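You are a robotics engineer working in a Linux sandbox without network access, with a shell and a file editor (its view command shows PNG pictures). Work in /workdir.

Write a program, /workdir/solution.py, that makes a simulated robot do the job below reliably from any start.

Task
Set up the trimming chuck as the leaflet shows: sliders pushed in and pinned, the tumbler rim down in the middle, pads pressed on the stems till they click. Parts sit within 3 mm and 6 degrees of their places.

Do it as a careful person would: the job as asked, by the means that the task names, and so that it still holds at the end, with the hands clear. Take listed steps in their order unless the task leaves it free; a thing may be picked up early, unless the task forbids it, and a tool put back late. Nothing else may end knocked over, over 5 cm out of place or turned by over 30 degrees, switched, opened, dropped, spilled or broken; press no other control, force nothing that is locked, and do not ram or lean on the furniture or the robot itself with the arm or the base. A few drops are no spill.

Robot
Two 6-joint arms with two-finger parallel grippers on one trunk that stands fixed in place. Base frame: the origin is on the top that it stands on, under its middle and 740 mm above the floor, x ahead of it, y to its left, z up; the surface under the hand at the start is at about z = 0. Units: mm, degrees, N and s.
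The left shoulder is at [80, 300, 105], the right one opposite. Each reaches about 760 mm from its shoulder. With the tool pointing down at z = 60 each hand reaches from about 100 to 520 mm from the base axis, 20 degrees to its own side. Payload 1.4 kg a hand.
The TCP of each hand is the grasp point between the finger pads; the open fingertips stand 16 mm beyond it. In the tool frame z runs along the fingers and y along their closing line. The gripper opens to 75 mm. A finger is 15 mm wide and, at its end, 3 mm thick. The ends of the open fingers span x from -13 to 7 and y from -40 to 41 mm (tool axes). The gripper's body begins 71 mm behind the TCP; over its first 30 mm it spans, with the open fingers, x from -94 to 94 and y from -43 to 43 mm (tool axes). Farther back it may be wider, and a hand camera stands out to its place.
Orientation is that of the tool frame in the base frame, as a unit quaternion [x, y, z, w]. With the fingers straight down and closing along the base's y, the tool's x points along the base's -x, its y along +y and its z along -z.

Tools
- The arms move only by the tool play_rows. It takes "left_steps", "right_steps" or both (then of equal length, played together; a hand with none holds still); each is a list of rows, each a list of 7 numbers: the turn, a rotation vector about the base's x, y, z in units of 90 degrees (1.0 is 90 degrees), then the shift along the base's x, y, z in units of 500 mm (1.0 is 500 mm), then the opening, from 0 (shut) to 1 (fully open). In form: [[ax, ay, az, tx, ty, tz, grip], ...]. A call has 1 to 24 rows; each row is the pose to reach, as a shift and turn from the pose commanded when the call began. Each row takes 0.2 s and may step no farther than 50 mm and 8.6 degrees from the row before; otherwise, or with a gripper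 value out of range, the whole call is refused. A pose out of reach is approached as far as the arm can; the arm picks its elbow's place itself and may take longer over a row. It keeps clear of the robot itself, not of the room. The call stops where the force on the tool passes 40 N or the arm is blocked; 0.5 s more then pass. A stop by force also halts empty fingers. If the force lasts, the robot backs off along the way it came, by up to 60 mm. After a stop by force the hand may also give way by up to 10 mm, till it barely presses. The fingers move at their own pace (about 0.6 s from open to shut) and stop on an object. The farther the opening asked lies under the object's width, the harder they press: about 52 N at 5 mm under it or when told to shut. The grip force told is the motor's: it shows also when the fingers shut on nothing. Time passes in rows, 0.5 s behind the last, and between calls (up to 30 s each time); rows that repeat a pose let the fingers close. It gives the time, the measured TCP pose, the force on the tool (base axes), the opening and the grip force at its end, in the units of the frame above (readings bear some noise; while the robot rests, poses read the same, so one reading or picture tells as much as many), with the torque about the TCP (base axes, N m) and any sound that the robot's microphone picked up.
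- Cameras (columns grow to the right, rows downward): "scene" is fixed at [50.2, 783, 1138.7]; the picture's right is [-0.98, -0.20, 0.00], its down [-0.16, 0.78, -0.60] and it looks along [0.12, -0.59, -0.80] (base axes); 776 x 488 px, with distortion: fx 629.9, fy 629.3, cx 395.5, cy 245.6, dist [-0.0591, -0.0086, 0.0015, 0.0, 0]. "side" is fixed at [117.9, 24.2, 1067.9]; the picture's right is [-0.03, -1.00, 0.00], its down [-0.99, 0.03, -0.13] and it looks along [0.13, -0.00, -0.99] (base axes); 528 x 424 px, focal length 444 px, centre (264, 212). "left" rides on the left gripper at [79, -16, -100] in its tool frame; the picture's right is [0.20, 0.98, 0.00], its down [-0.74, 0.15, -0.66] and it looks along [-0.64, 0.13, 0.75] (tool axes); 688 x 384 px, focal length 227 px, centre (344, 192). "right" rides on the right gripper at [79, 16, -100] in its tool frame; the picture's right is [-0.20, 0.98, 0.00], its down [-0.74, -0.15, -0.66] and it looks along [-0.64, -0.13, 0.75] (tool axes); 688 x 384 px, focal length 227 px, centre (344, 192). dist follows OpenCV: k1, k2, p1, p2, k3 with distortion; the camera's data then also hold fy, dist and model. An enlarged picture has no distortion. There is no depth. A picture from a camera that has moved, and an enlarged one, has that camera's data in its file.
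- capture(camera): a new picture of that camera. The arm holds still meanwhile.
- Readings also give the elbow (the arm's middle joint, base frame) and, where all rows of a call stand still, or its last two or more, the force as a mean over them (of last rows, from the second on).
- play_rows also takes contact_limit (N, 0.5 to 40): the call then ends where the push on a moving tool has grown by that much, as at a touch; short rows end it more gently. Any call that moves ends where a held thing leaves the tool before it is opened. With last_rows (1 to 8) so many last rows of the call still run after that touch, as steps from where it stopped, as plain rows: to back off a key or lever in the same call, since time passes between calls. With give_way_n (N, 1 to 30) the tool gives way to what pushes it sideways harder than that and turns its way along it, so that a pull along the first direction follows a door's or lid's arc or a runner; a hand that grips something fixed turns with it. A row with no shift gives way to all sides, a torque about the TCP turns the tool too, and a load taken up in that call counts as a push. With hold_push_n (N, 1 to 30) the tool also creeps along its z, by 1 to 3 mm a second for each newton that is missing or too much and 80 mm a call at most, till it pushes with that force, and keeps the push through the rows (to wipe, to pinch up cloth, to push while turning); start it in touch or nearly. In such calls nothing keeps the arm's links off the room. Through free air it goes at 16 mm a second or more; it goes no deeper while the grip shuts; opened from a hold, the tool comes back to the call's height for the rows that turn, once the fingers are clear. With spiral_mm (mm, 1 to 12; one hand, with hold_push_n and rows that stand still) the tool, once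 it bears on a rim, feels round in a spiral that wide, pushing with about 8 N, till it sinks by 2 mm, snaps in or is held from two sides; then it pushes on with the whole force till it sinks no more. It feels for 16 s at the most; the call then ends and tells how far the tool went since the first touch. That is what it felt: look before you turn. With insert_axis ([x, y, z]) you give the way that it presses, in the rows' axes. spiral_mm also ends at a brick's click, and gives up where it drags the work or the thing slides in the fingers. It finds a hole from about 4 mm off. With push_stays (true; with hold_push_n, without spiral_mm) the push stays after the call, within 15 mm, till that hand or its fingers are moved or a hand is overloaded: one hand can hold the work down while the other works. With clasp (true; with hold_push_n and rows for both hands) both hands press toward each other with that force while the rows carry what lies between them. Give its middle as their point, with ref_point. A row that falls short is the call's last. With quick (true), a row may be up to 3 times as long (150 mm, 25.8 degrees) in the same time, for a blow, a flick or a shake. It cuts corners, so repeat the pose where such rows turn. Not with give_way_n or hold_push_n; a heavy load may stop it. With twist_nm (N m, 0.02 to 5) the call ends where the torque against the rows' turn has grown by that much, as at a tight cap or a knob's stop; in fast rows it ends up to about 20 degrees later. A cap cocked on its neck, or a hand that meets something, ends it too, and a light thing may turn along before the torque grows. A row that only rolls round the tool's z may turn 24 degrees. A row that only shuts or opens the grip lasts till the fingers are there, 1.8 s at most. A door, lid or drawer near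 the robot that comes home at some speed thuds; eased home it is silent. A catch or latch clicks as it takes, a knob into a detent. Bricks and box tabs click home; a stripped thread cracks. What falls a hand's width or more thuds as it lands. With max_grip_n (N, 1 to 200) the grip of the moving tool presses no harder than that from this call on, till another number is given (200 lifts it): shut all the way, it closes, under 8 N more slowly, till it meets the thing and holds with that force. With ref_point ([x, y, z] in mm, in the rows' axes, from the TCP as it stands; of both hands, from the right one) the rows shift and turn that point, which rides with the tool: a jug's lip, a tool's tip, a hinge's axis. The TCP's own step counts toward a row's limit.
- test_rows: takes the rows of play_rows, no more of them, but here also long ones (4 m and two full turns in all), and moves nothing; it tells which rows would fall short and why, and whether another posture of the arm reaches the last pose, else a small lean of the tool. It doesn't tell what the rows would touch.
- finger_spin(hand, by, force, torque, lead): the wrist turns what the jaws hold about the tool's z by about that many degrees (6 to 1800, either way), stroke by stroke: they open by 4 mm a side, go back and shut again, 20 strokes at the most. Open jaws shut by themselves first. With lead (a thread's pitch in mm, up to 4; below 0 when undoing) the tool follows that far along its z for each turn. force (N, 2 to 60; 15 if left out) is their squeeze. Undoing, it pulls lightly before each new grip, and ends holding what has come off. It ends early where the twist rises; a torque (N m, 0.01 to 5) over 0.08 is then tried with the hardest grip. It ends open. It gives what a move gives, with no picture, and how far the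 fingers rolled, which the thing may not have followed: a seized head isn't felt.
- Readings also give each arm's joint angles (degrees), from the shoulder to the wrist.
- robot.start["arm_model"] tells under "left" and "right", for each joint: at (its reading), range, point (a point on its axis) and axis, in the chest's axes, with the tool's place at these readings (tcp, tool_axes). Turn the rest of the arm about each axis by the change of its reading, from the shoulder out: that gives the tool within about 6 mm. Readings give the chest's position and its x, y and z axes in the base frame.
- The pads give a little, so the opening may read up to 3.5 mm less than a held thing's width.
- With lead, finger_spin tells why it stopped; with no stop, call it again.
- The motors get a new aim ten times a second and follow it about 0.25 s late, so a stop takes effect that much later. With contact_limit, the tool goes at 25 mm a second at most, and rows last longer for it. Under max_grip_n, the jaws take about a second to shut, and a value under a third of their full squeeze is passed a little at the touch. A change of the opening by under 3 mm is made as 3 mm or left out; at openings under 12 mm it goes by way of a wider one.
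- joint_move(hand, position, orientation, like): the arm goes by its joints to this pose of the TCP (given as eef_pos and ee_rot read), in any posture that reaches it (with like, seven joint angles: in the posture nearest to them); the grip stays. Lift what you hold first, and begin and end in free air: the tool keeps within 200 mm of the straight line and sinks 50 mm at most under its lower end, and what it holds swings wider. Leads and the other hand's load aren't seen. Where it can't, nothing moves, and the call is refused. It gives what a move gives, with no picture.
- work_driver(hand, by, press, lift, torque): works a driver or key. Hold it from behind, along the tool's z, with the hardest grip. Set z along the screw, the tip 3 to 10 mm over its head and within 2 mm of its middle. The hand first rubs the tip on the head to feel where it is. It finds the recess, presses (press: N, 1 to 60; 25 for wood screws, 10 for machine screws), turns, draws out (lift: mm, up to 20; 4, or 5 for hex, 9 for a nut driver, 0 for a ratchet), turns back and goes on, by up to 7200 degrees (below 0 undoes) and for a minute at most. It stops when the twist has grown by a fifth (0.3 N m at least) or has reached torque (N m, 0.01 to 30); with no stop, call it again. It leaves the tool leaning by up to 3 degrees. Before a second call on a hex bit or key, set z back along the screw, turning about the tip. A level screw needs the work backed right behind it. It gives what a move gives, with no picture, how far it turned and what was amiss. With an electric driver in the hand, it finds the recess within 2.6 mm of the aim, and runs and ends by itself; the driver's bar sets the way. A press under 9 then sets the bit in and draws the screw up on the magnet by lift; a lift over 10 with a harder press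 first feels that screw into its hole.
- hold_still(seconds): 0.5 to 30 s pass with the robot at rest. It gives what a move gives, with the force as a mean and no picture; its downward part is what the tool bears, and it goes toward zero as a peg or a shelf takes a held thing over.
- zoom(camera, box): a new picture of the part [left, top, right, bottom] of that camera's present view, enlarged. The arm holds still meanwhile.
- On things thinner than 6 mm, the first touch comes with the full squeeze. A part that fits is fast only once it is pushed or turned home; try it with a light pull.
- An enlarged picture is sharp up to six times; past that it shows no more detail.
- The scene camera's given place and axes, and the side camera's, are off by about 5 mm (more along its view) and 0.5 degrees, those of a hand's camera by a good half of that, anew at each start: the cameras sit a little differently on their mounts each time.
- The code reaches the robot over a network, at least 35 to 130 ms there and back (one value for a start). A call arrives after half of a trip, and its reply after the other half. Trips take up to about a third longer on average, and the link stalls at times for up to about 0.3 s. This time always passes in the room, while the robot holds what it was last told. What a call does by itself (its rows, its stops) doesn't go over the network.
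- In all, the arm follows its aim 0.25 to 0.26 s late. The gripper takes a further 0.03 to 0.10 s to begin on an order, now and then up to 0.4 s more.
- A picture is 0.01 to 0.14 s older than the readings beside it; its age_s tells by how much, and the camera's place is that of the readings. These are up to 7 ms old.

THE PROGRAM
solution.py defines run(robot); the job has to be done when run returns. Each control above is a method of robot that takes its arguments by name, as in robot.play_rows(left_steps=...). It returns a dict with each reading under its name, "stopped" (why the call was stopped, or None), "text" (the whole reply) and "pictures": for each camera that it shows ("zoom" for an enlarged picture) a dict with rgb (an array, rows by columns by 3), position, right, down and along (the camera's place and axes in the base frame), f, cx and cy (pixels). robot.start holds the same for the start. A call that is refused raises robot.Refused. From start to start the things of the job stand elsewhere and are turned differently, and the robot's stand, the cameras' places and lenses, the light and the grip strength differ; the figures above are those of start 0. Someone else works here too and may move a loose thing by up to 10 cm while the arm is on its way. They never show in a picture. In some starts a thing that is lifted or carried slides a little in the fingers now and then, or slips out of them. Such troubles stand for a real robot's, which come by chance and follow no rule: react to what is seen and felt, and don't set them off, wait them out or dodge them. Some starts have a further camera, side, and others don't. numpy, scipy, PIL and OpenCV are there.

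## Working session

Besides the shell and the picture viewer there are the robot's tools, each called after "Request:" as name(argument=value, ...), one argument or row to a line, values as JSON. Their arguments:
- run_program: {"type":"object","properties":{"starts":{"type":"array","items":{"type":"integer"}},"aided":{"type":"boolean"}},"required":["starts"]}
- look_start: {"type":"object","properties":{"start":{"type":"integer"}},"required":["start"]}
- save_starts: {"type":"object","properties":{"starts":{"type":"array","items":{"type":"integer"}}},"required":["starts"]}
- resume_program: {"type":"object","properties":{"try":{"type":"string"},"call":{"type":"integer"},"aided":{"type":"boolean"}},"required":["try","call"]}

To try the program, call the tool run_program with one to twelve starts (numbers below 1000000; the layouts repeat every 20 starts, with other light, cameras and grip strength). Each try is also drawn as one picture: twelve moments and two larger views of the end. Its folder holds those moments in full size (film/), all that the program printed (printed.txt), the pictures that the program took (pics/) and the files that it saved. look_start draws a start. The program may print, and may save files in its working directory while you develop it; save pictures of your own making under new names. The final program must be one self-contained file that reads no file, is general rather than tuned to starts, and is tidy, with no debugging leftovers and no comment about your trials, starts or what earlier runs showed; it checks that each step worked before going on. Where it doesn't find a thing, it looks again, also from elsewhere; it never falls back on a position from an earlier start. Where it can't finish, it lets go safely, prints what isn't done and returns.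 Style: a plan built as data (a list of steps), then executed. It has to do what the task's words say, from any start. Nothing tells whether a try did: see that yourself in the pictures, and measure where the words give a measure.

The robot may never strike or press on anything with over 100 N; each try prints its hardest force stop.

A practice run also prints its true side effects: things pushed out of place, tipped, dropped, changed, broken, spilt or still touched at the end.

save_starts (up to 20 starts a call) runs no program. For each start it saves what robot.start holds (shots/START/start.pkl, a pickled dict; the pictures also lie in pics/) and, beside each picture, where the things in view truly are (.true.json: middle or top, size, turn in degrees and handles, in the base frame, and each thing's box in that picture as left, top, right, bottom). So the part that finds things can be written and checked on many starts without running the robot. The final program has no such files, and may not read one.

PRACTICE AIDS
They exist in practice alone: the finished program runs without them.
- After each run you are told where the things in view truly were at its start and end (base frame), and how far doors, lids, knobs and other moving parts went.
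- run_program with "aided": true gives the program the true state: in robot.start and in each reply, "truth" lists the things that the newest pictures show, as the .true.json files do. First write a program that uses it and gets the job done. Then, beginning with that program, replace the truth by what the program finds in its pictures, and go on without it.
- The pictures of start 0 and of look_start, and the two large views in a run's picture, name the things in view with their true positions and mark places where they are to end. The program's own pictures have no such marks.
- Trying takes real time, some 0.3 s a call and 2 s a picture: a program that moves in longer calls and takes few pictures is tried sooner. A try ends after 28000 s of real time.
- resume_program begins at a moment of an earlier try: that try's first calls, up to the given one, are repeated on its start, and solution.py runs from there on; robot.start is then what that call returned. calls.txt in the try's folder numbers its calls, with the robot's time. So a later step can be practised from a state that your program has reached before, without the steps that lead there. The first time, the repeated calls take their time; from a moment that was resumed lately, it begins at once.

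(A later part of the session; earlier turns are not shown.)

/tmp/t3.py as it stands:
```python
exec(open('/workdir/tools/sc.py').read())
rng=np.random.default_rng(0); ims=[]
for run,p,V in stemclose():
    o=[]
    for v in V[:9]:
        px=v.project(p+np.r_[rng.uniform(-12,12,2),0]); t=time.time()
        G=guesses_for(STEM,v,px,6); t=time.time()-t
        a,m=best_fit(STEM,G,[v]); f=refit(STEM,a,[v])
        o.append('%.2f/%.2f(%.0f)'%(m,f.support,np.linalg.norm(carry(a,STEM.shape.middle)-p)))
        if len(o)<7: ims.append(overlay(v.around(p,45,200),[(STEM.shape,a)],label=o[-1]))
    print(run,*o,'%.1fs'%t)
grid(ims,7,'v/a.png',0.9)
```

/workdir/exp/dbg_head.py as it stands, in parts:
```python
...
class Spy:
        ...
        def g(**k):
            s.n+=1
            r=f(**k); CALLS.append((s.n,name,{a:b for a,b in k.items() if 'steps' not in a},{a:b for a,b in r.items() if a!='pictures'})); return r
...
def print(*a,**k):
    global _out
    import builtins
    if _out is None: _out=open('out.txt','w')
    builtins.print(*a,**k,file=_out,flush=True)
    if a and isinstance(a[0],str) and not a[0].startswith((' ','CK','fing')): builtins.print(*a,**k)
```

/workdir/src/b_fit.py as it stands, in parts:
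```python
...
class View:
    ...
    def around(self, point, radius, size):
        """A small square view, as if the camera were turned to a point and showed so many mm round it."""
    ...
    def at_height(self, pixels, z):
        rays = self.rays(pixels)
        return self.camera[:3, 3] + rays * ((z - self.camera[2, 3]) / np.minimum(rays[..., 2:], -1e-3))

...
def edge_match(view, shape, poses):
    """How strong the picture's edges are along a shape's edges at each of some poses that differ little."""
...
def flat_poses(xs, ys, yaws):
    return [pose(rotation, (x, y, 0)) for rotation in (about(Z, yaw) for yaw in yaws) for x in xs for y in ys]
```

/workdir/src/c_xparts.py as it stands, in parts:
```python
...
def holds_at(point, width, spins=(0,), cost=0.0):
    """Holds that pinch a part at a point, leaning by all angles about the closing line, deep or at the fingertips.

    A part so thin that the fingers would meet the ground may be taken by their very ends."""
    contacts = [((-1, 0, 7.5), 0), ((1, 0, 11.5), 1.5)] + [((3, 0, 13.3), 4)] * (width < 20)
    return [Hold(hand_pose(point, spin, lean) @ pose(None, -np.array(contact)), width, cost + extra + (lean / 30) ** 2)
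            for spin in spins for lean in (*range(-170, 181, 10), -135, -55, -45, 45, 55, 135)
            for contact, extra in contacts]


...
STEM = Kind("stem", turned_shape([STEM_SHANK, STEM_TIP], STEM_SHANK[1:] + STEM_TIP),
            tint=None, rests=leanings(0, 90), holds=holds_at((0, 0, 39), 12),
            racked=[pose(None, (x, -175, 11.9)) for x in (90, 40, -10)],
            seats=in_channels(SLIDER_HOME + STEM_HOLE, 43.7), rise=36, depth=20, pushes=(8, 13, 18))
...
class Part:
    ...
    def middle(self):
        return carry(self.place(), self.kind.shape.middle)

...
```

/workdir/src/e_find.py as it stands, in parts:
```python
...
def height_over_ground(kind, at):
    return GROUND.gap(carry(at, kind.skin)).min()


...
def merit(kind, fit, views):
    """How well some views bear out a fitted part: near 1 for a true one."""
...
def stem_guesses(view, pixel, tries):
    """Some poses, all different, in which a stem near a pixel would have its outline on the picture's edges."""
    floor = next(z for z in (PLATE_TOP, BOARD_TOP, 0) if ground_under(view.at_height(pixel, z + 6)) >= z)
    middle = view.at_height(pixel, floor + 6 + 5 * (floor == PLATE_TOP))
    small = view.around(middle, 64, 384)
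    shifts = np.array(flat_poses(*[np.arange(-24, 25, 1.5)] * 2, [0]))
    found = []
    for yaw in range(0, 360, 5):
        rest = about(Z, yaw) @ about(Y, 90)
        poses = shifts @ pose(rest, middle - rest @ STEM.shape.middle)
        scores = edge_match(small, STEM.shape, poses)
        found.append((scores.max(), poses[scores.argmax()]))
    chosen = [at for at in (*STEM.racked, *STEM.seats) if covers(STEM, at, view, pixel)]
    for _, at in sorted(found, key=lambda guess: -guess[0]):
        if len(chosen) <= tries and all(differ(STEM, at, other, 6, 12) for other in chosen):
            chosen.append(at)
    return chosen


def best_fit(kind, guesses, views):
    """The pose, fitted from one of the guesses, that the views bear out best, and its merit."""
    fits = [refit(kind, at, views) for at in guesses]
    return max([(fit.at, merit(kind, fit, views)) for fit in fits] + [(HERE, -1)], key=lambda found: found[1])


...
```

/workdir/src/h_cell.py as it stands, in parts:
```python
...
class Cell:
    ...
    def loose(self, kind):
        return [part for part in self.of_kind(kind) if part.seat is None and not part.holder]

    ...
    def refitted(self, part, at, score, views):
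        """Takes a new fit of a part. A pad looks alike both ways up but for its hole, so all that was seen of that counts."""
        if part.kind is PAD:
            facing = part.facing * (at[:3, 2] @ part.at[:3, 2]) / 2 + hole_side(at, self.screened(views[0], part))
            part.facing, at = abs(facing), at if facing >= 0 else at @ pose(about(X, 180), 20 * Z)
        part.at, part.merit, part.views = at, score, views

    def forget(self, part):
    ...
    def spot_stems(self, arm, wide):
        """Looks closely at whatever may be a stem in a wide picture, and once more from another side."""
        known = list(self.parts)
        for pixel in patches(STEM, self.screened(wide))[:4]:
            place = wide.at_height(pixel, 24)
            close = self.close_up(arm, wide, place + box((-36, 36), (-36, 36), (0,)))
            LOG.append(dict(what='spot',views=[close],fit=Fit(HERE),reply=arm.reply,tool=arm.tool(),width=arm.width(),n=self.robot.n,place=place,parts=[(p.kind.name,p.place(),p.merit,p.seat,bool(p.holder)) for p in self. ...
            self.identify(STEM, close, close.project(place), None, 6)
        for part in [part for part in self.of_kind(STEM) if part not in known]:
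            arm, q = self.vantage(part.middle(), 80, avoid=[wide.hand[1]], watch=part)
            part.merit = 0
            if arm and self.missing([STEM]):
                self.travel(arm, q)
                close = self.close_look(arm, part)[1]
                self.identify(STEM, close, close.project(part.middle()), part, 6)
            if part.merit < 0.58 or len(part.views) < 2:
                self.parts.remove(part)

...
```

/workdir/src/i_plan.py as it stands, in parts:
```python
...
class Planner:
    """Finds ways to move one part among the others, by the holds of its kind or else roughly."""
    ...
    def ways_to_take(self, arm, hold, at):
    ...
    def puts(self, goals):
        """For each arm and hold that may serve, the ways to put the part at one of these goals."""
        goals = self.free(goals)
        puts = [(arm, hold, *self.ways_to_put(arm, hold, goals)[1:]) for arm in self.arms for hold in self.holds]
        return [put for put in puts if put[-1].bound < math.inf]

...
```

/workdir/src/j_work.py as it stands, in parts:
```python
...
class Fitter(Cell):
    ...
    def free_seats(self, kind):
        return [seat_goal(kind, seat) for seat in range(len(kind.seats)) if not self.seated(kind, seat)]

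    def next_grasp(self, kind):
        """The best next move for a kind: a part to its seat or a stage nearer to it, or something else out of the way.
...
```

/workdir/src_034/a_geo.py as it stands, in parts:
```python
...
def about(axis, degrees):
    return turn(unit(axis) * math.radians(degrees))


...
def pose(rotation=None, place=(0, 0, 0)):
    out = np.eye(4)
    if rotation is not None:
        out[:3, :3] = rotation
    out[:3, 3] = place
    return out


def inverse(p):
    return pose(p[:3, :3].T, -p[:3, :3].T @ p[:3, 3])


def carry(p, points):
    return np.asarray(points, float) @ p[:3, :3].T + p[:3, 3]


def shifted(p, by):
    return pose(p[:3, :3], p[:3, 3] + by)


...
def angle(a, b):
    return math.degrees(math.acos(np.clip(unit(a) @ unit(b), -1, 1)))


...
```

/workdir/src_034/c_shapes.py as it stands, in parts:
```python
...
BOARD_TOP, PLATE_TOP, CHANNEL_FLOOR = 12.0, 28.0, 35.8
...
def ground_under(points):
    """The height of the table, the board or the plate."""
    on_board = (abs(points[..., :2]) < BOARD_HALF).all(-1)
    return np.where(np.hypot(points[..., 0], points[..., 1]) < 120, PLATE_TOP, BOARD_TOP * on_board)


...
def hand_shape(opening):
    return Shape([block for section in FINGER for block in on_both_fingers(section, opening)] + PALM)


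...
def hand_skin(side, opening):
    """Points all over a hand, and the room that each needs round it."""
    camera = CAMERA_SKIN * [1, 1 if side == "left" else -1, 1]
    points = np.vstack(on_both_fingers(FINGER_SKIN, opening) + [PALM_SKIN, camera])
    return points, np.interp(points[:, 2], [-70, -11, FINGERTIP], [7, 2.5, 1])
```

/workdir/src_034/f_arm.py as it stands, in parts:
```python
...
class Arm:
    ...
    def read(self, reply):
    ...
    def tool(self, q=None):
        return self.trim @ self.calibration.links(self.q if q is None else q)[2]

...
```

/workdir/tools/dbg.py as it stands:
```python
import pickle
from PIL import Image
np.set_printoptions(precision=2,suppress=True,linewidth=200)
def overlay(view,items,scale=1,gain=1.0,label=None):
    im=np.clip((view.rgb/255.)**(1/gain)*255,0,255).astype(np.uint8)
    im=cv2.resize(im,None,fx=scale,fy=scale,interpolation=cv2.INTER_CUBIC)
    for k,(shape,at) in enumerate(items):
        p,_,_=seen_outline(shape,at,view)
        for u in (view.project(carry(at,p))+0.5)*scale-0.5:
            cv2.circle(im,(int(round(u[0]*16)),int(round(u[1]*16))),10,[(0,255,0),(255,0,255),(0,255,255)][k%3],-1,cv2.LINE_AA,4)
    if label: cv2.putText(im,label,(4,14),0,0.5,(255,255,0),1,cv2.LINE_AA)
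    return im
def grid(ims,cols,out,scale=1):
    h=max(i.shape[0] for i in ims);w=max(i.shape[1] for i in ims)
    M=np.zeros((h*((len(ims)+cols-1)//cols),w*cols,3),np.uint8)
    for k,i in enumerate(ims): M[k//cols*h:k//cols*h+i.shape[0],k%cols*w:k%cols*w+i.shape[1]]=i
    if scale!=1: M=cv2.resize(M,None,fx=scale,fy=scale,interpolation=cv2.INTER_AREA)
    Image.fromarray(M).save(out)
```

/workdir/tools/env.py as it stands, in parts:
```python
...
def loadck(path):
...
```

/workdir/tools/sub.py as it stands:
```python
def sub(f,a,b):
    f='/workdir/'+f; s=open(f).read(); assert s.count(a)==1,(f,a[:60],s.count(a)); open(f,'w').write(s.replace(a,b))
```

View /workdir/v/a.png

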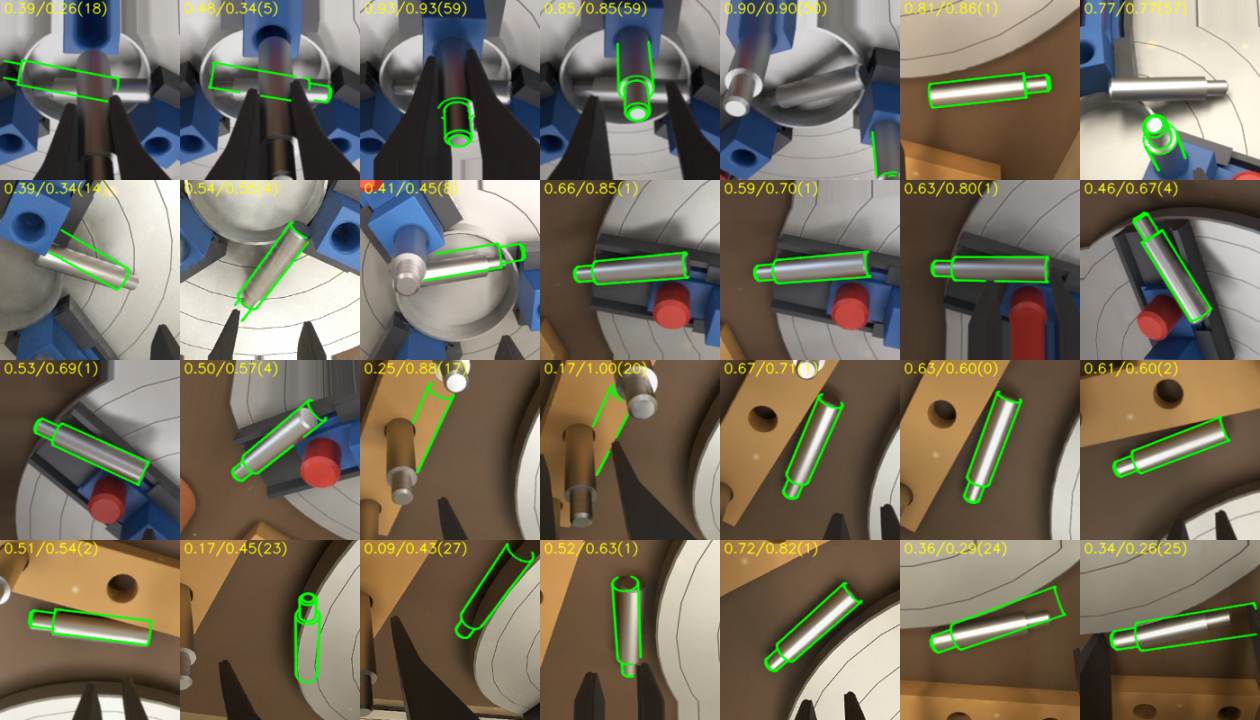

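```bash
cd /workdir; cat > /tmp/e.py <<'E'
exec(open('/workdir/tools/sub.py').read())
s=open('src/e_find.py').read()
a=s.index('    floor = next(z for z in (PLATE_TOP, BOARD_TOP, 0)'); b=s.index('        scores = edge_match(small')
open('src/e_find.py','w').write(s[:a]+'''    middle = view.at_height(pixel, 28)
    small = view.around(middle, 68, 408)
    places = np.array([shifted(at, middle) for at in flat_poses(*[np.arange(-30, 31, 1.5)] * 2, [0])])
    places[:, 2, 3] = np.interp(ground_under(places[:, :3, 3]), (0, BOARD_TOP, PLATE_TOP), (6, BOARD_TOP + 6, PLATE_TOP + 11))
    found = []
    for rest in (about(Z, yaw) @ about(Y, 90) for yaw in range(0, 360, 5)):
        poses = places @ pose(rest, -rest @ STEM.shape.middle)
'''+s[b:])
sub('src/h_cell.py','''        part.at, part.merit, part.views = at, score, views
''','''        if part.kind is STEM and at[2, 2] < 0.5:
            at = shifted(at, np.clip(-height_over_ground(STEM, at), 0, 2.5) * Z)
        part.at, part.merit, part.views = at, score, views
''')
sub('src/h_cell.py','part.merit < 0.58 or','part.merit < 0.53 or')
E
python /tmp/e.py; python /tmp/t3.py; ./build.sh drop
```

```text
034_start2 0.33/0.28(35) 0.48/0.38(4) 0.93/0.93(59) 0.85/0.85(59) 0.90/0.90(50) 1.4s
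034_start4 1.4s
034_start4 0.81/0.86(1) 1.5s
034_start13 0.77/0.77(57) 0.38/0.54(18) 0.54/0.54(4) 1.4s
034_start15 0.41/0.43(8) 1.3s
035_start2 0.66/0.84(1) 0.65/0.83(1) 0.57/0.74(1) 0.46/0.68(5) 0.36/0.68(3) 0.50/0.58(4) 0.56/0.83(5) 0.52/0.74(4) 0.41/0.63(4) 1.4s
035_start13 0.25/1.00(22) 0.18/1.00(20) 0.67/0.70(1) 0.63/0.60(0) 0.52/0.44(1) 0.51/0.55(2) 0.70/0.89(1) 0.54/0.60(2) 0.49/0.57(3) 1.4s
035_start9 0.08/0.41(20) 0.10/0.28(11) 0.52/0.63(1) 0.73/0.82(1) 0.74/0.73(1) 0.60/0.79(1) 1.3s
```

Request:
run_program(
  starts=[2,13,9,7,12],
)

```text
start 2: the program ran to its end; ended at 612 s after 405 calls; force stops 0; side effects: none; picture: runs/036_start2/film.png
truly, at the start (base frame, mm): jaw slider middle [448.0, 225.0, 26.0], turned 0.0 degrees; locking pin middle [488.0, 301.0, 29.0], turned -27.0 degrees; jaw stem middle [445.0, -125.0, 42.0], turned -90.0 degrees; jaw slider middle [360.0, 225.0, 26.0], turned 0.0 degrees; locking pin middle [390.0, 315.0, 30.0], turned -90.0 degrees; jaw stem middle [395.0, -125.0, 42.0], turned -90.0 degrees; jaw slider middle [272.0, 225.0, 26.0], turned 0.0 degrees; locking pin middle [335.0, 315.0, 30.0], turned -90.0 degrees; jaw stem middle [345.0, -125.0, 42.0], turned -90.0 degrees; upturned tumbler middle [260.0, -140.0, 55.0], turned -90.0 degrees; jaw pad middle [406.0, -192.0, 22.0], turned -161.0 degrees; jaw pad middle [341.0, -272.0, 16.0], turned 88.0 degrees; jaw pad middle [314.0, -205.0, 22.0], turned 90.0 degrees; chuck plate middle [355.0, 50.0, 28.0], turned -90.0 degrees; chuck board middle [355.0, 50.0, 14.0], turned -90.0 degrees; chuck leaflet middle [626.0, 85.0, 133.0], turned -86.0 degrees
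truly, at the end (base frame, mm): jaw slider middle [414.0, 50.0, 50.0], turned 1.0 degrees; locking pin middle [318.0, 114.0, 46.0], turned -93.0 degrees; jaw stem middle [396.0, 50.0, 74.0], turned -76.0 degrees; jaw slider middle [325.0, 101.0, 50.0], turned 120.0 degrees; locking pin middle [318.0, -14.0, 46.0], turned 126.0 degrees; jaw stem middle [335.0, 14.0, 74.0], turned -74.0 degrees; jaw slider middle [326.0, -1.0, 50.0], turned -120.0 degrees; locking pin middle [429.0, 50.0, 46.0], turned -116.0 degrees; jaw stem middle [335.0, 85.0, 74.0], turned -59.0 degrees; upturned tumbler middle [354.0, 49.0, 71.0], turned -60.0 degrees; jaw pad middle [335.0, 85.0, 102.0], turned -85.0 degrees; jaw pad middle [396.0, 50.0, 102.0], turned -174.0 degrees; jaw pad middle [335.0, 14.0, 102.0], turned 137.0 degrees; orange t-shirt middle [364.0, 632.0, 32.0], its own corners (two of the hem, then the upper outer ends) [[359.0, 711.0, 1.0], [369.0, 639.0, 1.0], [266.0, 582.0, 1.0], [441.0, 687.0, 1.0]], the middle of its top edge [342.0, 548.0, 5.0], 21% lying open; chuck plate middle [355.0, 50.0, 28.0], turned -90.0 degrees; chuck board middle [355.0, 50.0, 14.0], turned -90.0 degrees
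The chuck is set up.

start 13: the program ran to its end; ended at 1002 s after 551 calls; force stops 0; side effects: none; picture: runs/036_start13/film.png
truly, at the start (base frame, mm): jaw slider middle [398.0, 225.0, 26.0], turned 0.0 degrees; locking pin middle [395.0, 315.0, 30.0], turned -90.0 degrees; jaw stem middle [395.0, -125.0, 42.0], turned -90.0 degrees; jaw slider middle [305.0, 205.0, 26.0], turned -165.0 degrees; locking pin middle [340.0, 315.0, 30.0], turned -90.0 degrees; jaw stem middle [345.0, -125.0, 42.0], turned -90.0 degrees; jaw slider middle [138.0, 230.0, 14.0], turned 84.0 degrees; locking pin middle [285.0, 315.0, 30.0], turned -90.0 degrees; jaw stem middle [295.0, -125.0, 42.0], turned -90.0 degrees; upturned tumbler middle [210.0, -140.0, 55.0], turned -90.0 degrees; jaw pad middle [442.0, -236.0, 22.0], turned 19.0 degrees; jaw pad middle [332.0, -205.0, 22.0], turned 90.0 degrees; jaw pad middle [264.0, -205.0, 22.0], turned 90.0 degrees; chuck plate middle [305.0, 50.0, 28.0], turned -90.0 degrees; chuck board middle [305.0, 50.0, 14.0], turned -90.0 degrees; chuck leaflet middle [589.0, 34.0, 133.0], turned -89.0 degrees
truly, at the end (base frame, mm): jaw slider middle [275.0, -1.0, 50.0], turned -120.0 degrees; locking pin middle [268.0, 114.0, 46.0], turned -151.0 degrees; jaw stem middle [208.0, 266.0, 18.0], turned -30.0 degrees; jaw slider middle [275.0, 101.0, 50.0], turned 119.0 degrees; locking pin middle [268.0, -14.0, 46.0], turned 166.0 degrees; jaw stem middle [284.0, 14.0, 74.0], turned -61.0 degrees; jaw slider middle [364.0, 50.0, 50.0], turned 0.0 degrees; locking pin middle [379.0, 50.0, 46.0], turned -89.0 degrees; jaw stem middle [284.0, 85.0, 74.0], turned -60.0 degrees; upturned tumbler middle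 [210.0, -140.0, 55.0], turned -90.0 degrees; jaw pad middle [442.0, -236.0, 22.0], turned 19.0 degrees; jaw pad middle [332.0, -205.0, 22.0], turned 90.0 degrees; jaw pad middle [264.0, -205.0, 22.0], turned 90.0 degrees; orange t-shirt middle [314.0, 632.0, 32.0], its own corners (two of the hem, then the upper outer ends) [[309.0, 711.0, 1.0], [319.0, 639.0, 1.0], [216.0, 582.0, 1.0], [391.0, 687.0, 1.0]], the middle of its top edge [292.0, 548.0, 5.0], 21% lying open; chuck plate middle [305.0, 50.0, 28.0], turned -90.0 degrees; chuck board middle [305.0, 50.0, 14.0], turned -90.0 degrees
DROP stem [  61.54 -157.39  165.72]
Trouble with 'set stem 2 in its slider': the right arm was stopped: the thing left the tool
The stem has slipped out of the right hand.
Not done: set stem 3 in its slider; set the tumbler rim down in the middle; press pad 1 on till it clicks; press pad 2 on till it clicks; press pad 3 on till it clicks; check the chuck

start 9: the program ran to its end; ended at 763 s after 484 calls; force stops 0; side effects: none; picture: runs/036_start9/film.png
truly, at the start (base frame, mm): jaw slider middle [447.0, 220.0, 26.0], turned -88.0 degrees; locking pin middle [485.0, 317.0, 21.0], turned 91.0 degrees; jaw stem middle [445.0, -125.0, 42.0], turned -90.0 degrees; jaw slider middle [360.0, 225.0, 26.0], turned 0.0 degrees; locking pin middle [390.0, 315.0, 30.0], turned -90.0 degrees; jaw stem middle [395.0, -125.0, 42.0], turned -90.0 degrees; jaw slider middle [197.0, 209.0, 14.0], turned 90.0 degrees; locking pin middle [335.0, 315.0, 30.0], turned -90.0 degrees; jaw stem middle [345.0, -125.0, 42.0], turned -90.0 degrees; upturned tumbler middle [227.0, -119.0, 55.0], turned 102.0 degrees; jaw pad middle [478.0, -219.0, 22.0], turned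 150.0 degrees; jaw pad middle [334.0, -270.0, 17.0], turned 100.0 degrees; jaw pad middle [230.0, -189.0, 22.0], turned 159.0 degrees; chuck plate middle [355.0, 50.0, 28.0], turned -90.0 degrees; chuck board middle [355.0, 50.0, 14.0], turned -90.0 degrees; chuck leaflet middle [623.0, 76.0, 133.0], turned -92.0 degrees
truly, at the end (base frame, mm): jaw slider middle [326.0, 101.0, 50.0], turned 120.0 degrees; locking pin middle [318.0, 114.0, 46.0], turned 134.0 degrees; jaw stem middle [335.0, 86.0, 74.0], turned -60.0 degrees; jaw slider middle [326.0, -1.0, 50.0], turned -120.0 degrees; locking pin middle [429.0, 50.0, 46.0], turned -106.0 degrees; jaw stem middle [335.0, 14.0, 74.0], turned -105.0 degrees; jaw slider middle [414.0, 50.0, 50.0], turned 0.0 degrees; locking pin middle [318.0, -14.0, 46.0], turned 170.0 degrees; jaw stem middle [396.0, 51.0, 74.0], turned -127.0 degrees; upturned tumbler middle [354.0, 51.0, 71.0], turned 147.0 degrees; jaw pad middle [335.0, 14.0, 102.0], turned -158.0 degrees; jaw pad middle [396.0, 51.0, 102.0], turned -155.0 degrees; jaw pad middle [335.0, 86.0, 102.0], turned -169.0 degrees; orange t-shirt middle [364.0, 632.0, 32.0], its own corners (two of the hem, then the upper outer ends) [[359.0, 711.0, 1.0], [369.0, 639.0, 1.0], [266.0, 582.0, 1.0], [441.0, 687.0, 1.0]], the middle of its top edge [342.0, 548.0, 5.0], 21% lying open; chuck plate middle [355.0, 50.0, 28.0], turned -90.0 degrees; chuck board middle [355.0, 50.0, 14.0], turned -90.0 degrees
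DROP stem [ -15.39 -180.23   96.86]
Trouble with 'set stem 1 in its slider': the right arm was stopped: the thing left the tool
The stem has slipped out of the right hand.
The chuck is set up.

start 7: the program ran to its end; ended at 1109 s after 578 calls; force stops 0; side effects: none; picture: runs/036_start7/film.png
truly, at the start (base frame, mm): jaw slider middle [448.0, 225.0, 26.0], turned 0.0 degrees; locking pin middle [445.0, 315.0, 30.0], turned -90.0 degrees; jaw stem middle [445.0, -125.0, 42.0], turned -90.0 degrees; jaw slider middle [360.0, 225.0, 26.0], turned 0.0 degrees; locking pin middle [390.0, 315.0, 30.0], turned -90.0 degrees; jaw stem middle [395.0, -125.0, 42.0], turned -90.0 degrees; jaw slider middle [272.0, 211.0, 26.0], turned 92.0 degrees; locking pin middle [335.0, 315.0, 30.0], turned -90.0 degrees; jaw stem middle [345.0, -125.0, 42.0], turned -90.0 degrees; upturned tumbler middle [130.0, -140.0, 24.0], turned 78.0 degrees; jaw pad middle [473.0, -253.0, 22.0], turned 84.0 degrees; jaw pad middle [407.0, -280.0, 17.0], turned 177.0 degrees; jaw pad middle [285.0, -181.0, 22.0], turned -7.0 degrees; chuck plate middle [355.0, 50.0, 28.0], turned -90.0 degrees; chuck board middle [355.0, 50.0, 14.0], turned -90.0 degrees; chuck leaflet middle [627.0, 61.0, 133.0], turned -85.0 degrees
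truly, at the end (base frame, mm): jaw slider middle [414.0, 50.0, 50.0], turned 0.0 degrees; locking pin middle [429.0, 50.0, 46.0], turned -91.0 degrees; jaw stem middle [334.0, 85.0, 74.0], turned -59.0 degrees; jaw slider middle [325.0, -1.0, 50.0], turned -120.0 degrees; locking pin middle [318.0, 114.0, 46.0], turned -157.0 degrees; jaw stem middle [334.0, 15.0, 74.0], turned -45.0 degrees; jaw slider middle [325.0, 101.0, 50.0], turned 120.0 degrees; locking pin middle [318.0, -14.0, 46.0], turned 161.0 degrees; jaw stem middle [260.0, -100.0, 18.0], turned 30.0 degrees; upturned tumbler middle [130.0, -140.0, 24.0], turned 78.0 degrees; jaw pad middle [473.0, -253.0, 22.0], turned 84.0 degrees; jaw pad middle [407.0, -280.0, 17.0], turned 177.0 degrees; jaw pad middle [285.0, -181.0, 22.0], turned -7.0 degrees; orange t-shirt middle [364.0, 632.0, 32.0], its own corners (two of the hem, then the upper outer ends) [[359.0, 711.0, 1.0], [369.0, 639.0, 1.0], [266.0, 582.0, 1.0], [441.0, 687.0, 1.0]], the middle of its top edge [342.0, 548.0, 5.0], 21% lying open; chuck plate middle [355.0, 50.0, 28.0], turned -90.0 degrees; chuck board middle [355.0, 50.0, 14.0], turned -90.0 degrees
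DROP stem [-27.06 -71.45 157.23]
Trouble with 'set stem 1 in its slider': the right arm was stopped: the thing left the tool
The stem has slipped out of the right hand.
Not done: set stem 3 in its slider; set the tumbler rim down in the middle; press pad 1 on till it clicks; press pad 2 on till it clicks; press pad 3 on till it clicks; check the chuck

start 12: the program ran to its end; ended at 894 s after 548 calls; force stops 0; side effects: none; picture: runs/036_start12/film.png
truly, at the start (base frame, mm): jaw slider middle [488.0, 232.0, 26.0], turned -140.0 degrees; locking pin middle [445.0, 315.0, 30.0], turned -90.0 degrees; jaw stem middle [445.0, -125.0, 42.0], turned -90.0 degrees; jaw slider middle [373.0, 265.0, 26.0], turned 147.0 degrees; locking pin middle [390.0, 315.0, 30.0], turned -90.0 degrees; jaw stem middle [395.0, -125.0, 42.0], turned -90.0 degrees; jaw slider middle [192.0, 89.0, 19.0], turned 101.0 degrees; locking pin middle [335.0, 315.0, 30.0], turned -90.0 degrees; jaw stem middle [345.0, -125.0, 42.0], turned -90.0 degrees; upturned tumbler middle [168.0, -154.0, 43.0], turned 149.0 degrees; jaw pad middle [450.0, -205.0, 22.0], turned 90.0 degrees; jaw pad middle [508.0, -217.0, 16.0], turned -36.0 degrees; jaw pad middle [314.0, -205.0, 22.0], turned 90.0 degrees; chuck plate middle [355.0, 50.0, 28.0], turned -90.0 degrees; chuck board middle [355.0, 50.0, 14.0], turned -90.0 degrees; chuck leaflet middle [635.0, 61.0, 133.0], turned -91.0 degrees
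truly, at the end (base frame, mm): jaw slider middle [325.0, -1.0, 50.0], turned -120.0 degrees; locking pin middle [318.0, 114.0, 46.0], turned -151.0 degrees; jaw stem middle [334.0, 85.0, 74.0], turned -26.0 degrees; jaw slider middle [414.0, 50.0, 50.0], turned 0.0 degrees; locking pin middle [429.0, 50.0, 46.0], turned -90.0 degrees; jaw stem middle [396.0, 50.0, 74.0], turned -117.0 degrees; jaw slider middle [325.0, 101.0, 50.0], turned 120.0 degrees; locking pin middle [318.0, -14.0, 46.0], turned 165.0 degrees; jaw stem middle [334.0, 15.0, 74.0], turned -74.0 degrees; upturned tumbler middle [355.0, 51.0, 71.0], turned 166.0 degrees; jaw pad middle [334.0, 15.0, 102.0], turned 150.0 degrees; jaw pad middle [396.0, 50.0, 102.0], turned -35.0 degrees; jaw pad middle [334.0, 85.0, 102.0], turned 105.0 degrees; orange t-shirt middle [364.0, 632.0, 32.0], its own corners (two of the hem, then the upper outer ends) [[359.0, 711.0, 1.0], [369.0, 639.0, 1.0], [266.0, 582.0, 1.0], [441.0, 687.0, 1.0]], the middle of its top edge [342.0, 548.0, 5.0], 21% lying open; chuck plate middle [355.0, 50.0, 28.0], turned -90.0 degrees; chuck board middle [355.0, 50.0, 14.0], turned -90.0 degrees
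DROP stem [ 35.44  -6.35 133.26]
Trouble with 'set stem 2 in its slider': the right arm was stopped: the thing left the tool
The stem has slipped out of the right hand.
The chuck is set up.
```

```bash
cd /workdir; for s in 13 7; do echo "== $s"; sed -n '/DROP/,$p' runs/036_start$s/out.txt | grep -E "id stem known|study stem|take|put|Trouble|cannot|closed" | grep -v "tilt 0 merit 0.9" | cut -c1-110 | head -42; done
```

```text
== 13
Trouble with 'set stem 2 in its slider': the right arm was stopped: the thing left the tool
   id stem known [  86. -128.   19.] tilt 92 merit 0.54 views 2
   id stem known [  85. -128.   18.] tilt 91 merit 0.67 views 3
   id stem known [  85. -128.   18.] tilt 91 merit 0.68 views 3
   study stem [  85.05 -128.08   18.42] tilt 91 merit 0.68 first 0.70 
 take stem [ -10.  -175.    41.9] right to 1 cost 2.5 lean 10
   closed 10.8 53.2 [ 0.34  0.   -0.34]
 put stem 1 [-20.5   35.51  43.7 ] tilt 0
   id stem known [  85. -128.   18.] tilt 91 merit 0.69 views 3
   id stem known [  85. -128.   18.] tilt 90 merit 0.64 views 3
   study stem [  85.16 -128.16   18.12] tilt 90 merit 0.64 first 0.69 
 take stem [  85.16 -128.16   18.12] left to None cost 28.2 lean 70
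   id stem known [  85. -128.   18.] tilt 90 merit 0.72 views 3
   study stem [  85.2  -128.12   18.15] tilt 90 merit 0.72 first 0.76 
   id stem known [  85. -128.   18.] tilt 90 merit 0.75 views 3
   study stem [  85.26 -128.12   18.05] tilt 90 merit 0.75 first 0.80 
   closed 10.4 52.9 [-1.09  0.   -0.47]
 put stem None [-80.   240.98  18.  ] tilt 90
   id stem known [-96. 220.  16.] tilt 89 merit 0.65 views 1
   id stem known [-98. 216.  18.] tilt 90 merit 0.70 views 2
   study stem [-98.31 216.31  17.85] tilt 90 merit 0.70 first 0.39 
 take stem [-98.31 216.31  17.85] left to None cost 10.6 lean 90
   id stem known [-98. 216.  18.] tilt 91 merit 0.65 views 3
   id stem known [-98. 216.  18.] tilt 91 merit 0.66 views 3
   study stem [-97.8  216.05  18.13] tilt 90 merit 0.80 first 0.80 
   id stem known [-98. 216.  18.] tilt 90 merit 0.77 views 2
   study stem [-97.87 216.14  17.98] tilt 90 merit 0.77 first 0.73 
   closed 10.6 52.9 [-0.14  0.    0.26]
 put stem None [-76.12 -30.    34.2 ] tilt 90
   id stem known [-77.  -2.  35.] tilt 92 merit 0.44 views 1
   id stem known [-77.  -1.  34.] tilt 90 merit 0.53 views 2
   study stem [-77.3   -0.69  34.07] tilt 90 merit 0.53 first 0.34 
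   id stem known [-77.  -1.  34.] tilt 90 merit 0.61 views 3
   id stem known [-77.  -1.  34.] tilt 90 merit 0.71 views 3
   study stem [-77.3   -0.74  34.08] tilt 90 merit 0.71 first 0.78 
 take stem [-77.3   -0.74  34.08] left to None cost 29.0 lean 80
   id stem known [-77.  -1.  34.] tilt 90 merit 0.65 views 3
   id stem known [-77.  -1.  34.] tilt 90 merit 0.53 views 3
   study stem [-77.28  -0.74  34.02] tilt 90 merit 0.53 first 0.58 
   id stem known [-77.  -1.  34.] tilt 90 merit 0.60 views 3
   id stem known [-77.  -1.  34.] tilt 90 merit 0.58 views 3
   study stem [-77.3   -0.73  34.06] tilt 90 merit 0.58 first 0.64 
== 7
Trouble with 'set stem 1 in its slider': the right arm was stopped: the thing left the tool
   id stem known [ -37. -150.   17.] tilt 96 merit 0.47 views 2
   id stem known [ -37. -150.   19.] tilt 91 merit 0.52 views 2
   id stem known [ -37. -149.   19.] tilt 91 merit 0.52 views 2
   id stem known [ -2. 286.  17.] tilt 90 merit 0.45 views 2
   id stem known [ -37. -148.   18.] tilt 91 merit 0.72 views 2
 take stem [  40.  -175.    41.9] right to 2 cost 2.4 lean 10
   study stem [  40.19 -174.9    41.88] tilt 0 merit 0.88 first 0.88 
   study stem [  40.37 -174.81   41.66] tilt 0 merit 0.89 first 0.89 
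   closed 10.7 60.0 [ 0.39  0.   -0.07]
 put stem 2 [-20.5  -35.51  43.7 ] tilt 0
   study stem [-20.8  -35.13  73.44] tilt 0 merit 0.86 first 0.86 seat 2 True [-0.31 -0.49 -0.26] 0.3
 take stem [  90.  -175.    41.9] right to 1 cost 2.8 lean 20
   closed 10.7 60.1 [0.32 0.   0.33]
 put stem 1 [-20.5   35.51  43.7 ] tilt 0
   study stem [-21.05  35.89  73.75] tilt 1 merit 0.89 first 0.89 seat 1 True [ 0.82 -0.05  0.05] 0.8
 take stem [ -37.05 -147.56   18.  ] left to None cost 28.3 lean 70
   id stem known [ -37. -147.   18.] tilt 90 merit 0.70 views 3
   id stem known [ -37. -147.   18.] tilt 90 merit 0.65 views 3
   study stem [ -37.2  -147.47   17.91] tilt 90 merit 0.65 first 0.66 
   id stem known [ -37. -147.   18.] tilt 90 merit 0.68 views 3
   id stem known [ -37. -147.   18.] tilt 90 merit 0.68 views 3
   study stem [ -37.36 -147.42   18.06] tilt 90 merit 0.68 first 0.71 
   closed 10.4 60.1 [0.59 0.   0.47]
 put stem None [ -80.   -175.98   18.  ] tilt 90
   id stem known [ -95. -155.   16.] tilt 87 merit 0.58 views 1
   id stem known [ -95. -155.   15.] tilt 90 merit 0.60 views 2
   study stem [ -94.99 -154.59   17.48] tilt 90 merit 0.60 first 0.58 
   id stem known [ -97. -152.   17.] tilt 91 merit 0.57 views 3
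   id stem known [ -97. -150.   16.] tilt 87 merit 0.51 views 3
   study stem [ -97.39 -150.44   18.75] tilt 87 merit 0.51 first 0.39 
 take stem [ -97.39 -150.44   18.75] left to None cost 27.5 lean 70
   id stem known [ -98. -151.   18.] tilt 90 merit 0.71 views 3
   study stem [ -97.53 -150.51   18.01] tilt 90 merit 0.71 first 0.65 
   id stem known [ -97. -150.   18.] tilt 90 merit 0.69 views 3
   id stem known [ -97. -150.   18.] tilt 90 merit 0.64 views 3
   study stem [ -97.35 -150.41   17.96] tilt 90 merit 0.64 first 0.72 
   closed 10.4 59.8 [0.93 0.   1.53]
 put stem None [ -80.   -175.98   18.  ] tilt 90
   id stem known [ -93. -149.   18.] tilt 90 merit 0.68 views 1
   id stem known [ -93. -148.   19.] tilt 90 merit 0.67 views 2
   study stem [ -93.49 -148.17   18.71] tilt 90 merit 0.67 first 0.46 
```

```bash
cd /workdir; cat > /tmp/m.py <<'E'
exec(open('/workdir/tools/env.py').read())
at=pose(about(Y,90),(0,0,6))
seen=set()
for h in STEM.holds:
    T=at@h.tool
    best=None
    for s in STEM.spins[::12]:
        T=at@s@h.tool
        if T[2,2]<-.3:
            pts,needs=hand_skin('left',27)
            c=carry(T,hand_shape(27).corners)[:,2].min(); m=(carry(T,pts)[:,2]-needs).min()
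            lean=angle(h.tool[:3,2],-Z)*np.sign(h.tool[2,0])*-1
            if 30<=abs(lean)<=70.1 and c>-3: print('lean %.0f tool lean %.0f contact'%(lean,angle(T[:3,2],-Z)),carry(inverse(h.tool),(0,0,39)).round(),'corner %.1f skin %.1f'%(c,m))
E
python /tmp/m.py
```

```text
lean -70 tool lean 20 contact [ 1.  0. 12.] corner -0.6 skin -1.6
lean -70 tool lean 20 contact [ 3.  0. 13.] corner 1.8 skin 0.8
lean -60 tool lean 30 contact [ 1.  0. 12.] corner -1.2 skin -2.2
lean -60 tool lean 30 contact [ 3.  0. 13.] corner 1.4 skin 0.4
lean -50 tool lean 40 contact [ 1.  0. 12.] corner -1.5 skin -2.5
lean -50 tool lean 40 contact [ 3.  0. 13.] corner 1.1 skin 0.1
lean -40 tool lean 50 contact [ 1.  0. 12.] corner -1.7 skin -10.8
lean -40 tool lean 50 contact [ 3.  0. 13.] corner 1.0 skin -8.1
lean 60 tool lean 30 contact [ 1.  0. 12.] corner -0.9 skin -1.9
lean 60 tool lean 30 contact [ 3.  0. 13.] corner -0.3 skin -1.3
lean 70 tool lean 20 contact [ 1.  0. 12.] corner -0.4 skin -1.4
lean 70 tool lean 20 contact [ 3.  0. 13.] corner 0.6 skin -0.4
lean -55 tool lean 35 contact [ 1.  0. 12.] corner -1.4 skin -2.4
lean -55 tool lean 35 contact [ 3.  0. 13.] corner 1.2 skin 0.2
lean -45 tool lean 45 contact [ 1.  0. 12.] corner -1.6 skin -2.6
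lean -45 tool lean 45 contact [ 3.  0. 13.] corner 1.1 skin 0.1
lean 55 tool lean 35 contact [ 1.  0. 12.] corner -1.0 skin -2.0
lean 55 tool lean 35 contact [ 3.  0. 13.] corner -0.7 skin -1.7
```

```bash
cd /workdir; cat > /tmp/e.py <<'E'
exec(open('/workdir/tools/sub.py').read())
sub('src/c_xparts.py','[((3, 0, 13.3), 4)] * (width < 20)','[((3, 0, 13.3), 4)] * (width < 20) + [((4, 0, 14.3), 5)] * (width < 15)')
E
python /tmp/e.py; cat > /tmp/p.py <<'E'
exec(open('/workdir/tools/env.py').read())
for run in ('036_start13','036_start7'):
    cks=sorted(int(f.split('ck_')[1][:-4]) for f in glob.glob(f'runs/{run}/ck_*'))
    for n in cks[-12:-2]:
        c=loadck((run,str(n))); c.search=c.revisit=lambda *a:0
        if len(c.loose(STEM))!=1 or any(a.load for a in c.arms): continue
        p=c.loose(STEM)[0]; t=time.time()
        try: g=c.next_grasp(STEM); print(run,n,p.middle(),p.at[:3,2],'->',g.goal.seat,g.goal.at[:3,3],'tilt %.0f cost %.0f'%(angle(g.goal.at[:3,2],Z),g.cost),'%.0fs'%(time.time()-t))
        except Setback as e: print(run,n,e)
E
python /tmp/p.py
```

```text
036_start13 331 [-77.3   -0.69  34.07] [-0.01  1.    0.  ] -> 0 [41.   0.  43.7] tilt 0 cost 14 0s
036_start13 359 [-95.76 214.59  17.94] [-0.51 -0.86 -0.  ] -> 0 [41.   0.  43.7] tilt 0 cost 14 0s
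036_start13 379 [-97.   215.94  17.85] [-0.25 -0.97 -0.  ] -> None [-61.   -25.98  34.  ] tilt 90 cost 27 4s
036_start13 400 [-100.39  217.73   20.72] [-0.26 -0.96 -0.02] -> 0 [41.   0.  43.7] tilt 0 cost 13 0s
036_start13 424 [-94.69 215.11  17.93] [-0.5  -0.86 -0.  ] -> None [-61.   -25.98  34.  ] tilt 90 cost 28 4s
036_start13 444 [-96.82 215.21  17.76] [-0.26 -0.96 -0.  ] -> None [-61.   -25.98  34.  ] tilt 90 cost 28 4s
036_start13 465 [-99.21 216.97  18.77] [-0.21 -0.98  0.01] -> 0 [41.   0.  43.7] tilt 0 cost 12 0s
036_start13 489 [-97.31 214.67  18.42] [-0.51 -0.86 -0.  ] -> 0 [41.   0.  43.7] tilt 0 cost 14 0s
036_start13 509 [-96.77 215.94  17.99] [-0.5  -0.87 -0.  ] -> None [-61.   -25.98  34.  ] tilt 90 cost 28 3s
036_start13 530 [-97.75 214.46  17.89] [-0.26 -0.97 -0.  ] -> None [-61.   -25.98  34.  ] tilt 90 cost 27 3s
036_start7 378 [ -93.49 -148.17   18.71] [-0.49  0.87 -0.  ] -> 0 [41.   0.  43.7] tilt 0 cost 13 0s
036_start7 386 [ -93.16 -148.65   18.47] [-0.49  0.87  0.03] -> 0 [41.   0.  43.7] tilt 0 cost 13 0s
036_start7 411 [ -94.42 -148.83   17.86] [-0.49  0.87 -0.01] -> 0 [41.   0.  43.7] tilt 0 cost 16 0s
036_start7 433 [ -97.12 -151.59   19.24] [-0.5   0.87 -0.02] -> 0 [41.   0.  43.7] tilt 0 cost 13 0s
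036_start7 459 [ -98.14 -150.81   18.48] [-0.49  0.87 -0.01] -> 0 [41.   0.  43.7] tilt 0 cost 13 0s
036_start7 483 [ -94.97 -151.24   18.46] [-0.49  0.87  0.03] -> 0 [41.   0.  43.7] tilt 0 cost 13 0s
036_start7 486 [ -96.72 -151.8    19.48] [ 0.55 -0.83 -0.04] -> 0 [41.   0.  43.7] tilt 0 cost 14 0s
036_start7 509 [ -97.87 -150.68   17.89] [-0.49  0.87 -0.01] -> 0 [41.   0.  43.7] tilt 0 cost 13 0s
036_start7 529 [ -97.52 -150.99   17.97] [-0.5   0.87 -0.01] -> None [ -80.   -175.98   18.  ] tilt 90 cost 26 4s
036_start7 551 [ -94.03 -149.93   19.91] [-0.5   0.86 -0.03] -> 0 [41.   0.  43.7] tilt 0 cost 12 0s
```

```bash
cd /workdir; python /tmp/m.py | grep "4\. "; cat > /tmp/p2.py <<'E'
exec(open('/workdir/tools/env.py').read())
for run,n in (('036_start13',509),('036_start13',444),('036_start7',529)):
    c=loadck((run,str(n))); p=c.loose(STEM)[0]; pl=Planner(c,p); print(run,n,p.at[:3,2],p.middle(),[a.caution for a in c.arms])
    for arm,hold,goals,put in pl.puts(c.free_seats(STEM)):
        tools,take=pl.ways_to_take(arm,hold,p.at)
        lean=angle(hold.tool[:3,2],-Z)*np.sign(hold.tool[2,0])*-1
        if abs(lean)>=40 and hold.cost-(lean/30)**2>4.5: print(arm.side,'%.0f'%lean,'put',put.bound,put.best[0],'take',take.bound,take.best[0])
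E
python /tmp/p2.py
```

```text
lean -70 tool lean 20 contact [ 4.  0. 14.] corner 3.1 skin 2.1
lean -60 tool lean 30 contact [ 4.  0. 14.] corner 2.8 skin 1.8
lean -50 tool lean 40 contact [ 4.  0. 14.] corner 2.5 skin 1.5
lean -40 tool lean 50 contact [ 4.  0. 14.] corner 2.4 skin -6.7
lean 60 tool lean 30 contact [ 4.  0. 14.] corner 0.1 skin -0.9
lean 70 tool lean 20 contact [ 4.  0. 14.] corner 1.2 skin 0.2
lean -55 tool lean 35 contact [ 4.  0. 14.] corner 2.6 skin 1.6
lean -45 tool lean 45 contact [ 4.  0. 14.] corner 2.5 skin 1.5
lean 55 tool lean 35 contact [ 4.  0. 14.] corner -0.5 skin -1.5
036_start13 509 [-0.5  -0.87 -0.  ] [-96.77 215.94  17.99] [0.0, 0.0]
left -60 put 2.6140153567330384 inf take inf inf
left -50 put 2.130650697318576 2.9123244375694903 take inf inf
left 50 put 1.240313066690218 1.9545987809759322 take inf inf
left 60 put 1.7142518715706616 2.524980228830739 take inf inf
left 70 put 2.2695976998215 3.9002698442051957 take inf inf
left -55 put 2.3650871626644596 3.1586125411412596 take inf inf
left -45 put 1.911691960427445 2.676791902577811 take inf inf
left 45 put 1.03088465658131 1.745170370867024 take inf inf
left 55 put 1.4680433902820464 2.182329104567761 take inf inf
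right -60 put 2.6815269523390755 3.7247162813010766 take inf inf
right -50 put 2.1911138318134724 2.905399546099187 take inf inf
right 50 put 1.2613049393025841 1.9755906535882986 take inf inf
right 60 put 1.7196460658874908 2.5268927201917615 take inf inf
right 70 put 2.229325214869943 3.636118888517343 take inf inf
right -55 put 2.4258158834534655 3.14010159773918 take inf inf
right -45 put 1.9726351597216731 2.6869208740073875 take inf inf
right 45 put 1.0549175052983917 1.769203219584106 take inf inf
right 55 put 1.4833332121017737 2.197618926387488 take inf inf
036_start13 444 [-0.26 -0.96 -0.  ] [-96.82 215.21  17.76] [0.0, 0.0]
left -60 put 2.6138386082710507 inf take inf inf
left -50 put 2.130487914626177 2.9122494077564403 take inf inf
left 50 put 1.2402672795464977 1.9545529938322121 take inf inf
left 60 put 1.7141949190323338 2.525375557863054 take inf inf
left 70 put 2.2695446810325985 3.899954306904148 take inf inf
left -55 put 2.3649187349273504 3.158756423154718 take inf inf
left -45 put 1.911533548110686 2.6767605865854622 take inf inf
left 45 put 1.030842731240261 1.7451284455259755 take inf inf
left 55 put 1.4679924749444755 2.18227818923019 take inf inf
right -60 put 2.6815269523390755 3.7247162813010766 take inf inf
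right -50 put 2.1911138318134724 2.905399546099187 take inf inf
right 50 put 1.2613049393025841 1.9755906535882986 take inf inf
right 60 put 1.7196460658874908 2.5268927201917615 take inf inf
right 70 put 2.229325214869943 3.636118888517343 take inf inf
right -55 put 2.4258158834534655 3.14010159773918 take inf inf
right -45 put 1.9726351597216731 2.6869208740073875 take inf inf
right 45 put 1.0549175052983917 1.769203219584106 take inf inf
right 55 put 1.4833332121017737 2.197618926387488 take inf inf
036_start7 529 [-0.5   0.87 -0.01] [ -97.52 -150.99   17.97] [0.0, 0.0]
left -60 put 2.6452759730652815 inf take 0.5460085481625504 4.553465055077841
left -50 put 2.1554828084553215 2.869768522741036 take inf inf
left 50 put 1.2533868060532234 1.9676725203389376 take inf inf
left 60 put 1.7185631519090059 2.528002532129001 take inf inf
left 70 put 2.241876050744193 3.8981661442931856 take inf inf
left -55 put 2.3854339800041435 3.099719694289858 take inf inf
left -45 put 1.9399730848498336 2.654258799135548 take inf inf
left 45 put 1.0447376356499043 1.7590233499356187 take inf inf
left 55 put 1.4783252447693367 2.192610959055051 take inf inf
right -60 put 2.91201371285705 inf take inf inf
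right -50 put 2.412279826786815 3.1265655410725293 take inf inf
right 50 put 1.2467508362001434 1.9610365504858578 take inf inf
right 60 put 1.6961798530886125 2.5066594862383647 take inf inf
right 70 put 2.195643729593339 3.7557511844134095 take inf inf
right -55 put 2.64908235354133 3.3633680678270443 take inf inf
right -45 put 2.191514838809844 2.9142477361522845 take inf inf
right 45 put 1.0460627745557456 1.7603484888414598 take inf inf
right 55 put 1.4644202193313938 2.178705933617108 take inf inf
```

```bash
cd /workdir; cat > /tmp/e.py <<'E'
exec(open('/workdir/tools/sub.py').read())
sub('src/e_find.py','''def best_fit(kind''','''def levelled(kind, at):
    """The same pose; a round part that lies is turned about its axis till its y, along which the fingers close, is level."""
    if not kind.round or at[2, 2] > 0.9:
        return at
    return pose(about(Z, math.degrees(math.atan2(at[1, 2], at[0, 2]))) @ about(Y, angle(at[:3, 2], Z)), at[:3, 3])


def best_fit(kind''')
sub('src/e_find.py','max([(fit.at, merit(kind, fit, views))','max([(levelled(kind, fit.at), merit(kind, fit, views))')
E
python /tmp/e.py; sed -i 's/    p=c.loose(STEM)\[0\]; t=/    p=c.loose(STEM)[0]; p.at=levelled(STEM,p.at); t=/' /tmp/p.py; python /tmp/p.py | cut -d'>' -f2 | tr '\n' ';'; ./build.sh drop; echo '{"seed":5,"most":2,"near":0.1,"p":{"stem":0.5}}' > drop.json
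```

```text
 0 [41.   0.  43.7] tilt 0 cost 13 0s; 0 [41.   0.  43.7] tilt 0 cost 15 0s; 0 [41.   0.  43.7] tilt 0 cost 13 0s; 0 [41.   0.  43.7] tilt 0 cost 12 0s; 0 [41.   0.  43.7] tilt 0 cost 14 0s; 0 [41.   0.  43.7] tilt 0 cost 13 0s; 0 [41.   0.  43.7] tilt 0 cost 12 0s; 0 [41.   0.  43.7] tilt 0 cost 15 0s; 0 [41.   0.  43.7] tilt 0 cost 19 0s; 0 [41.   0.  43.7] tilt 0 cost 13 0s; 0 [41.   0.  43.7] tilt 0 cost 12 0s; 0 [41.   0.  43.7] tilt 0 cost 12 0s; 0 [41.   0.  43.7] tilt 0 cost 13 0s; 0 [41.   0.  43.7] tilt 0 cost 12 0s; 0 [41.   0.  43.7] tilt 0 cost 12 0s; 0 [41.   0.  43.7] tilt 0 cost 12 0s; 0 [41.   0.  43.7] tilt 0 cost 14 0s; 0 [41.   0.  43.7] tilt 0 cost 13 0s; 0 [41.   0.  43.7] tilt 0 cost 13 0s; 0 [41.   0.  43.7] tilt 0 cost 11 0s;
```

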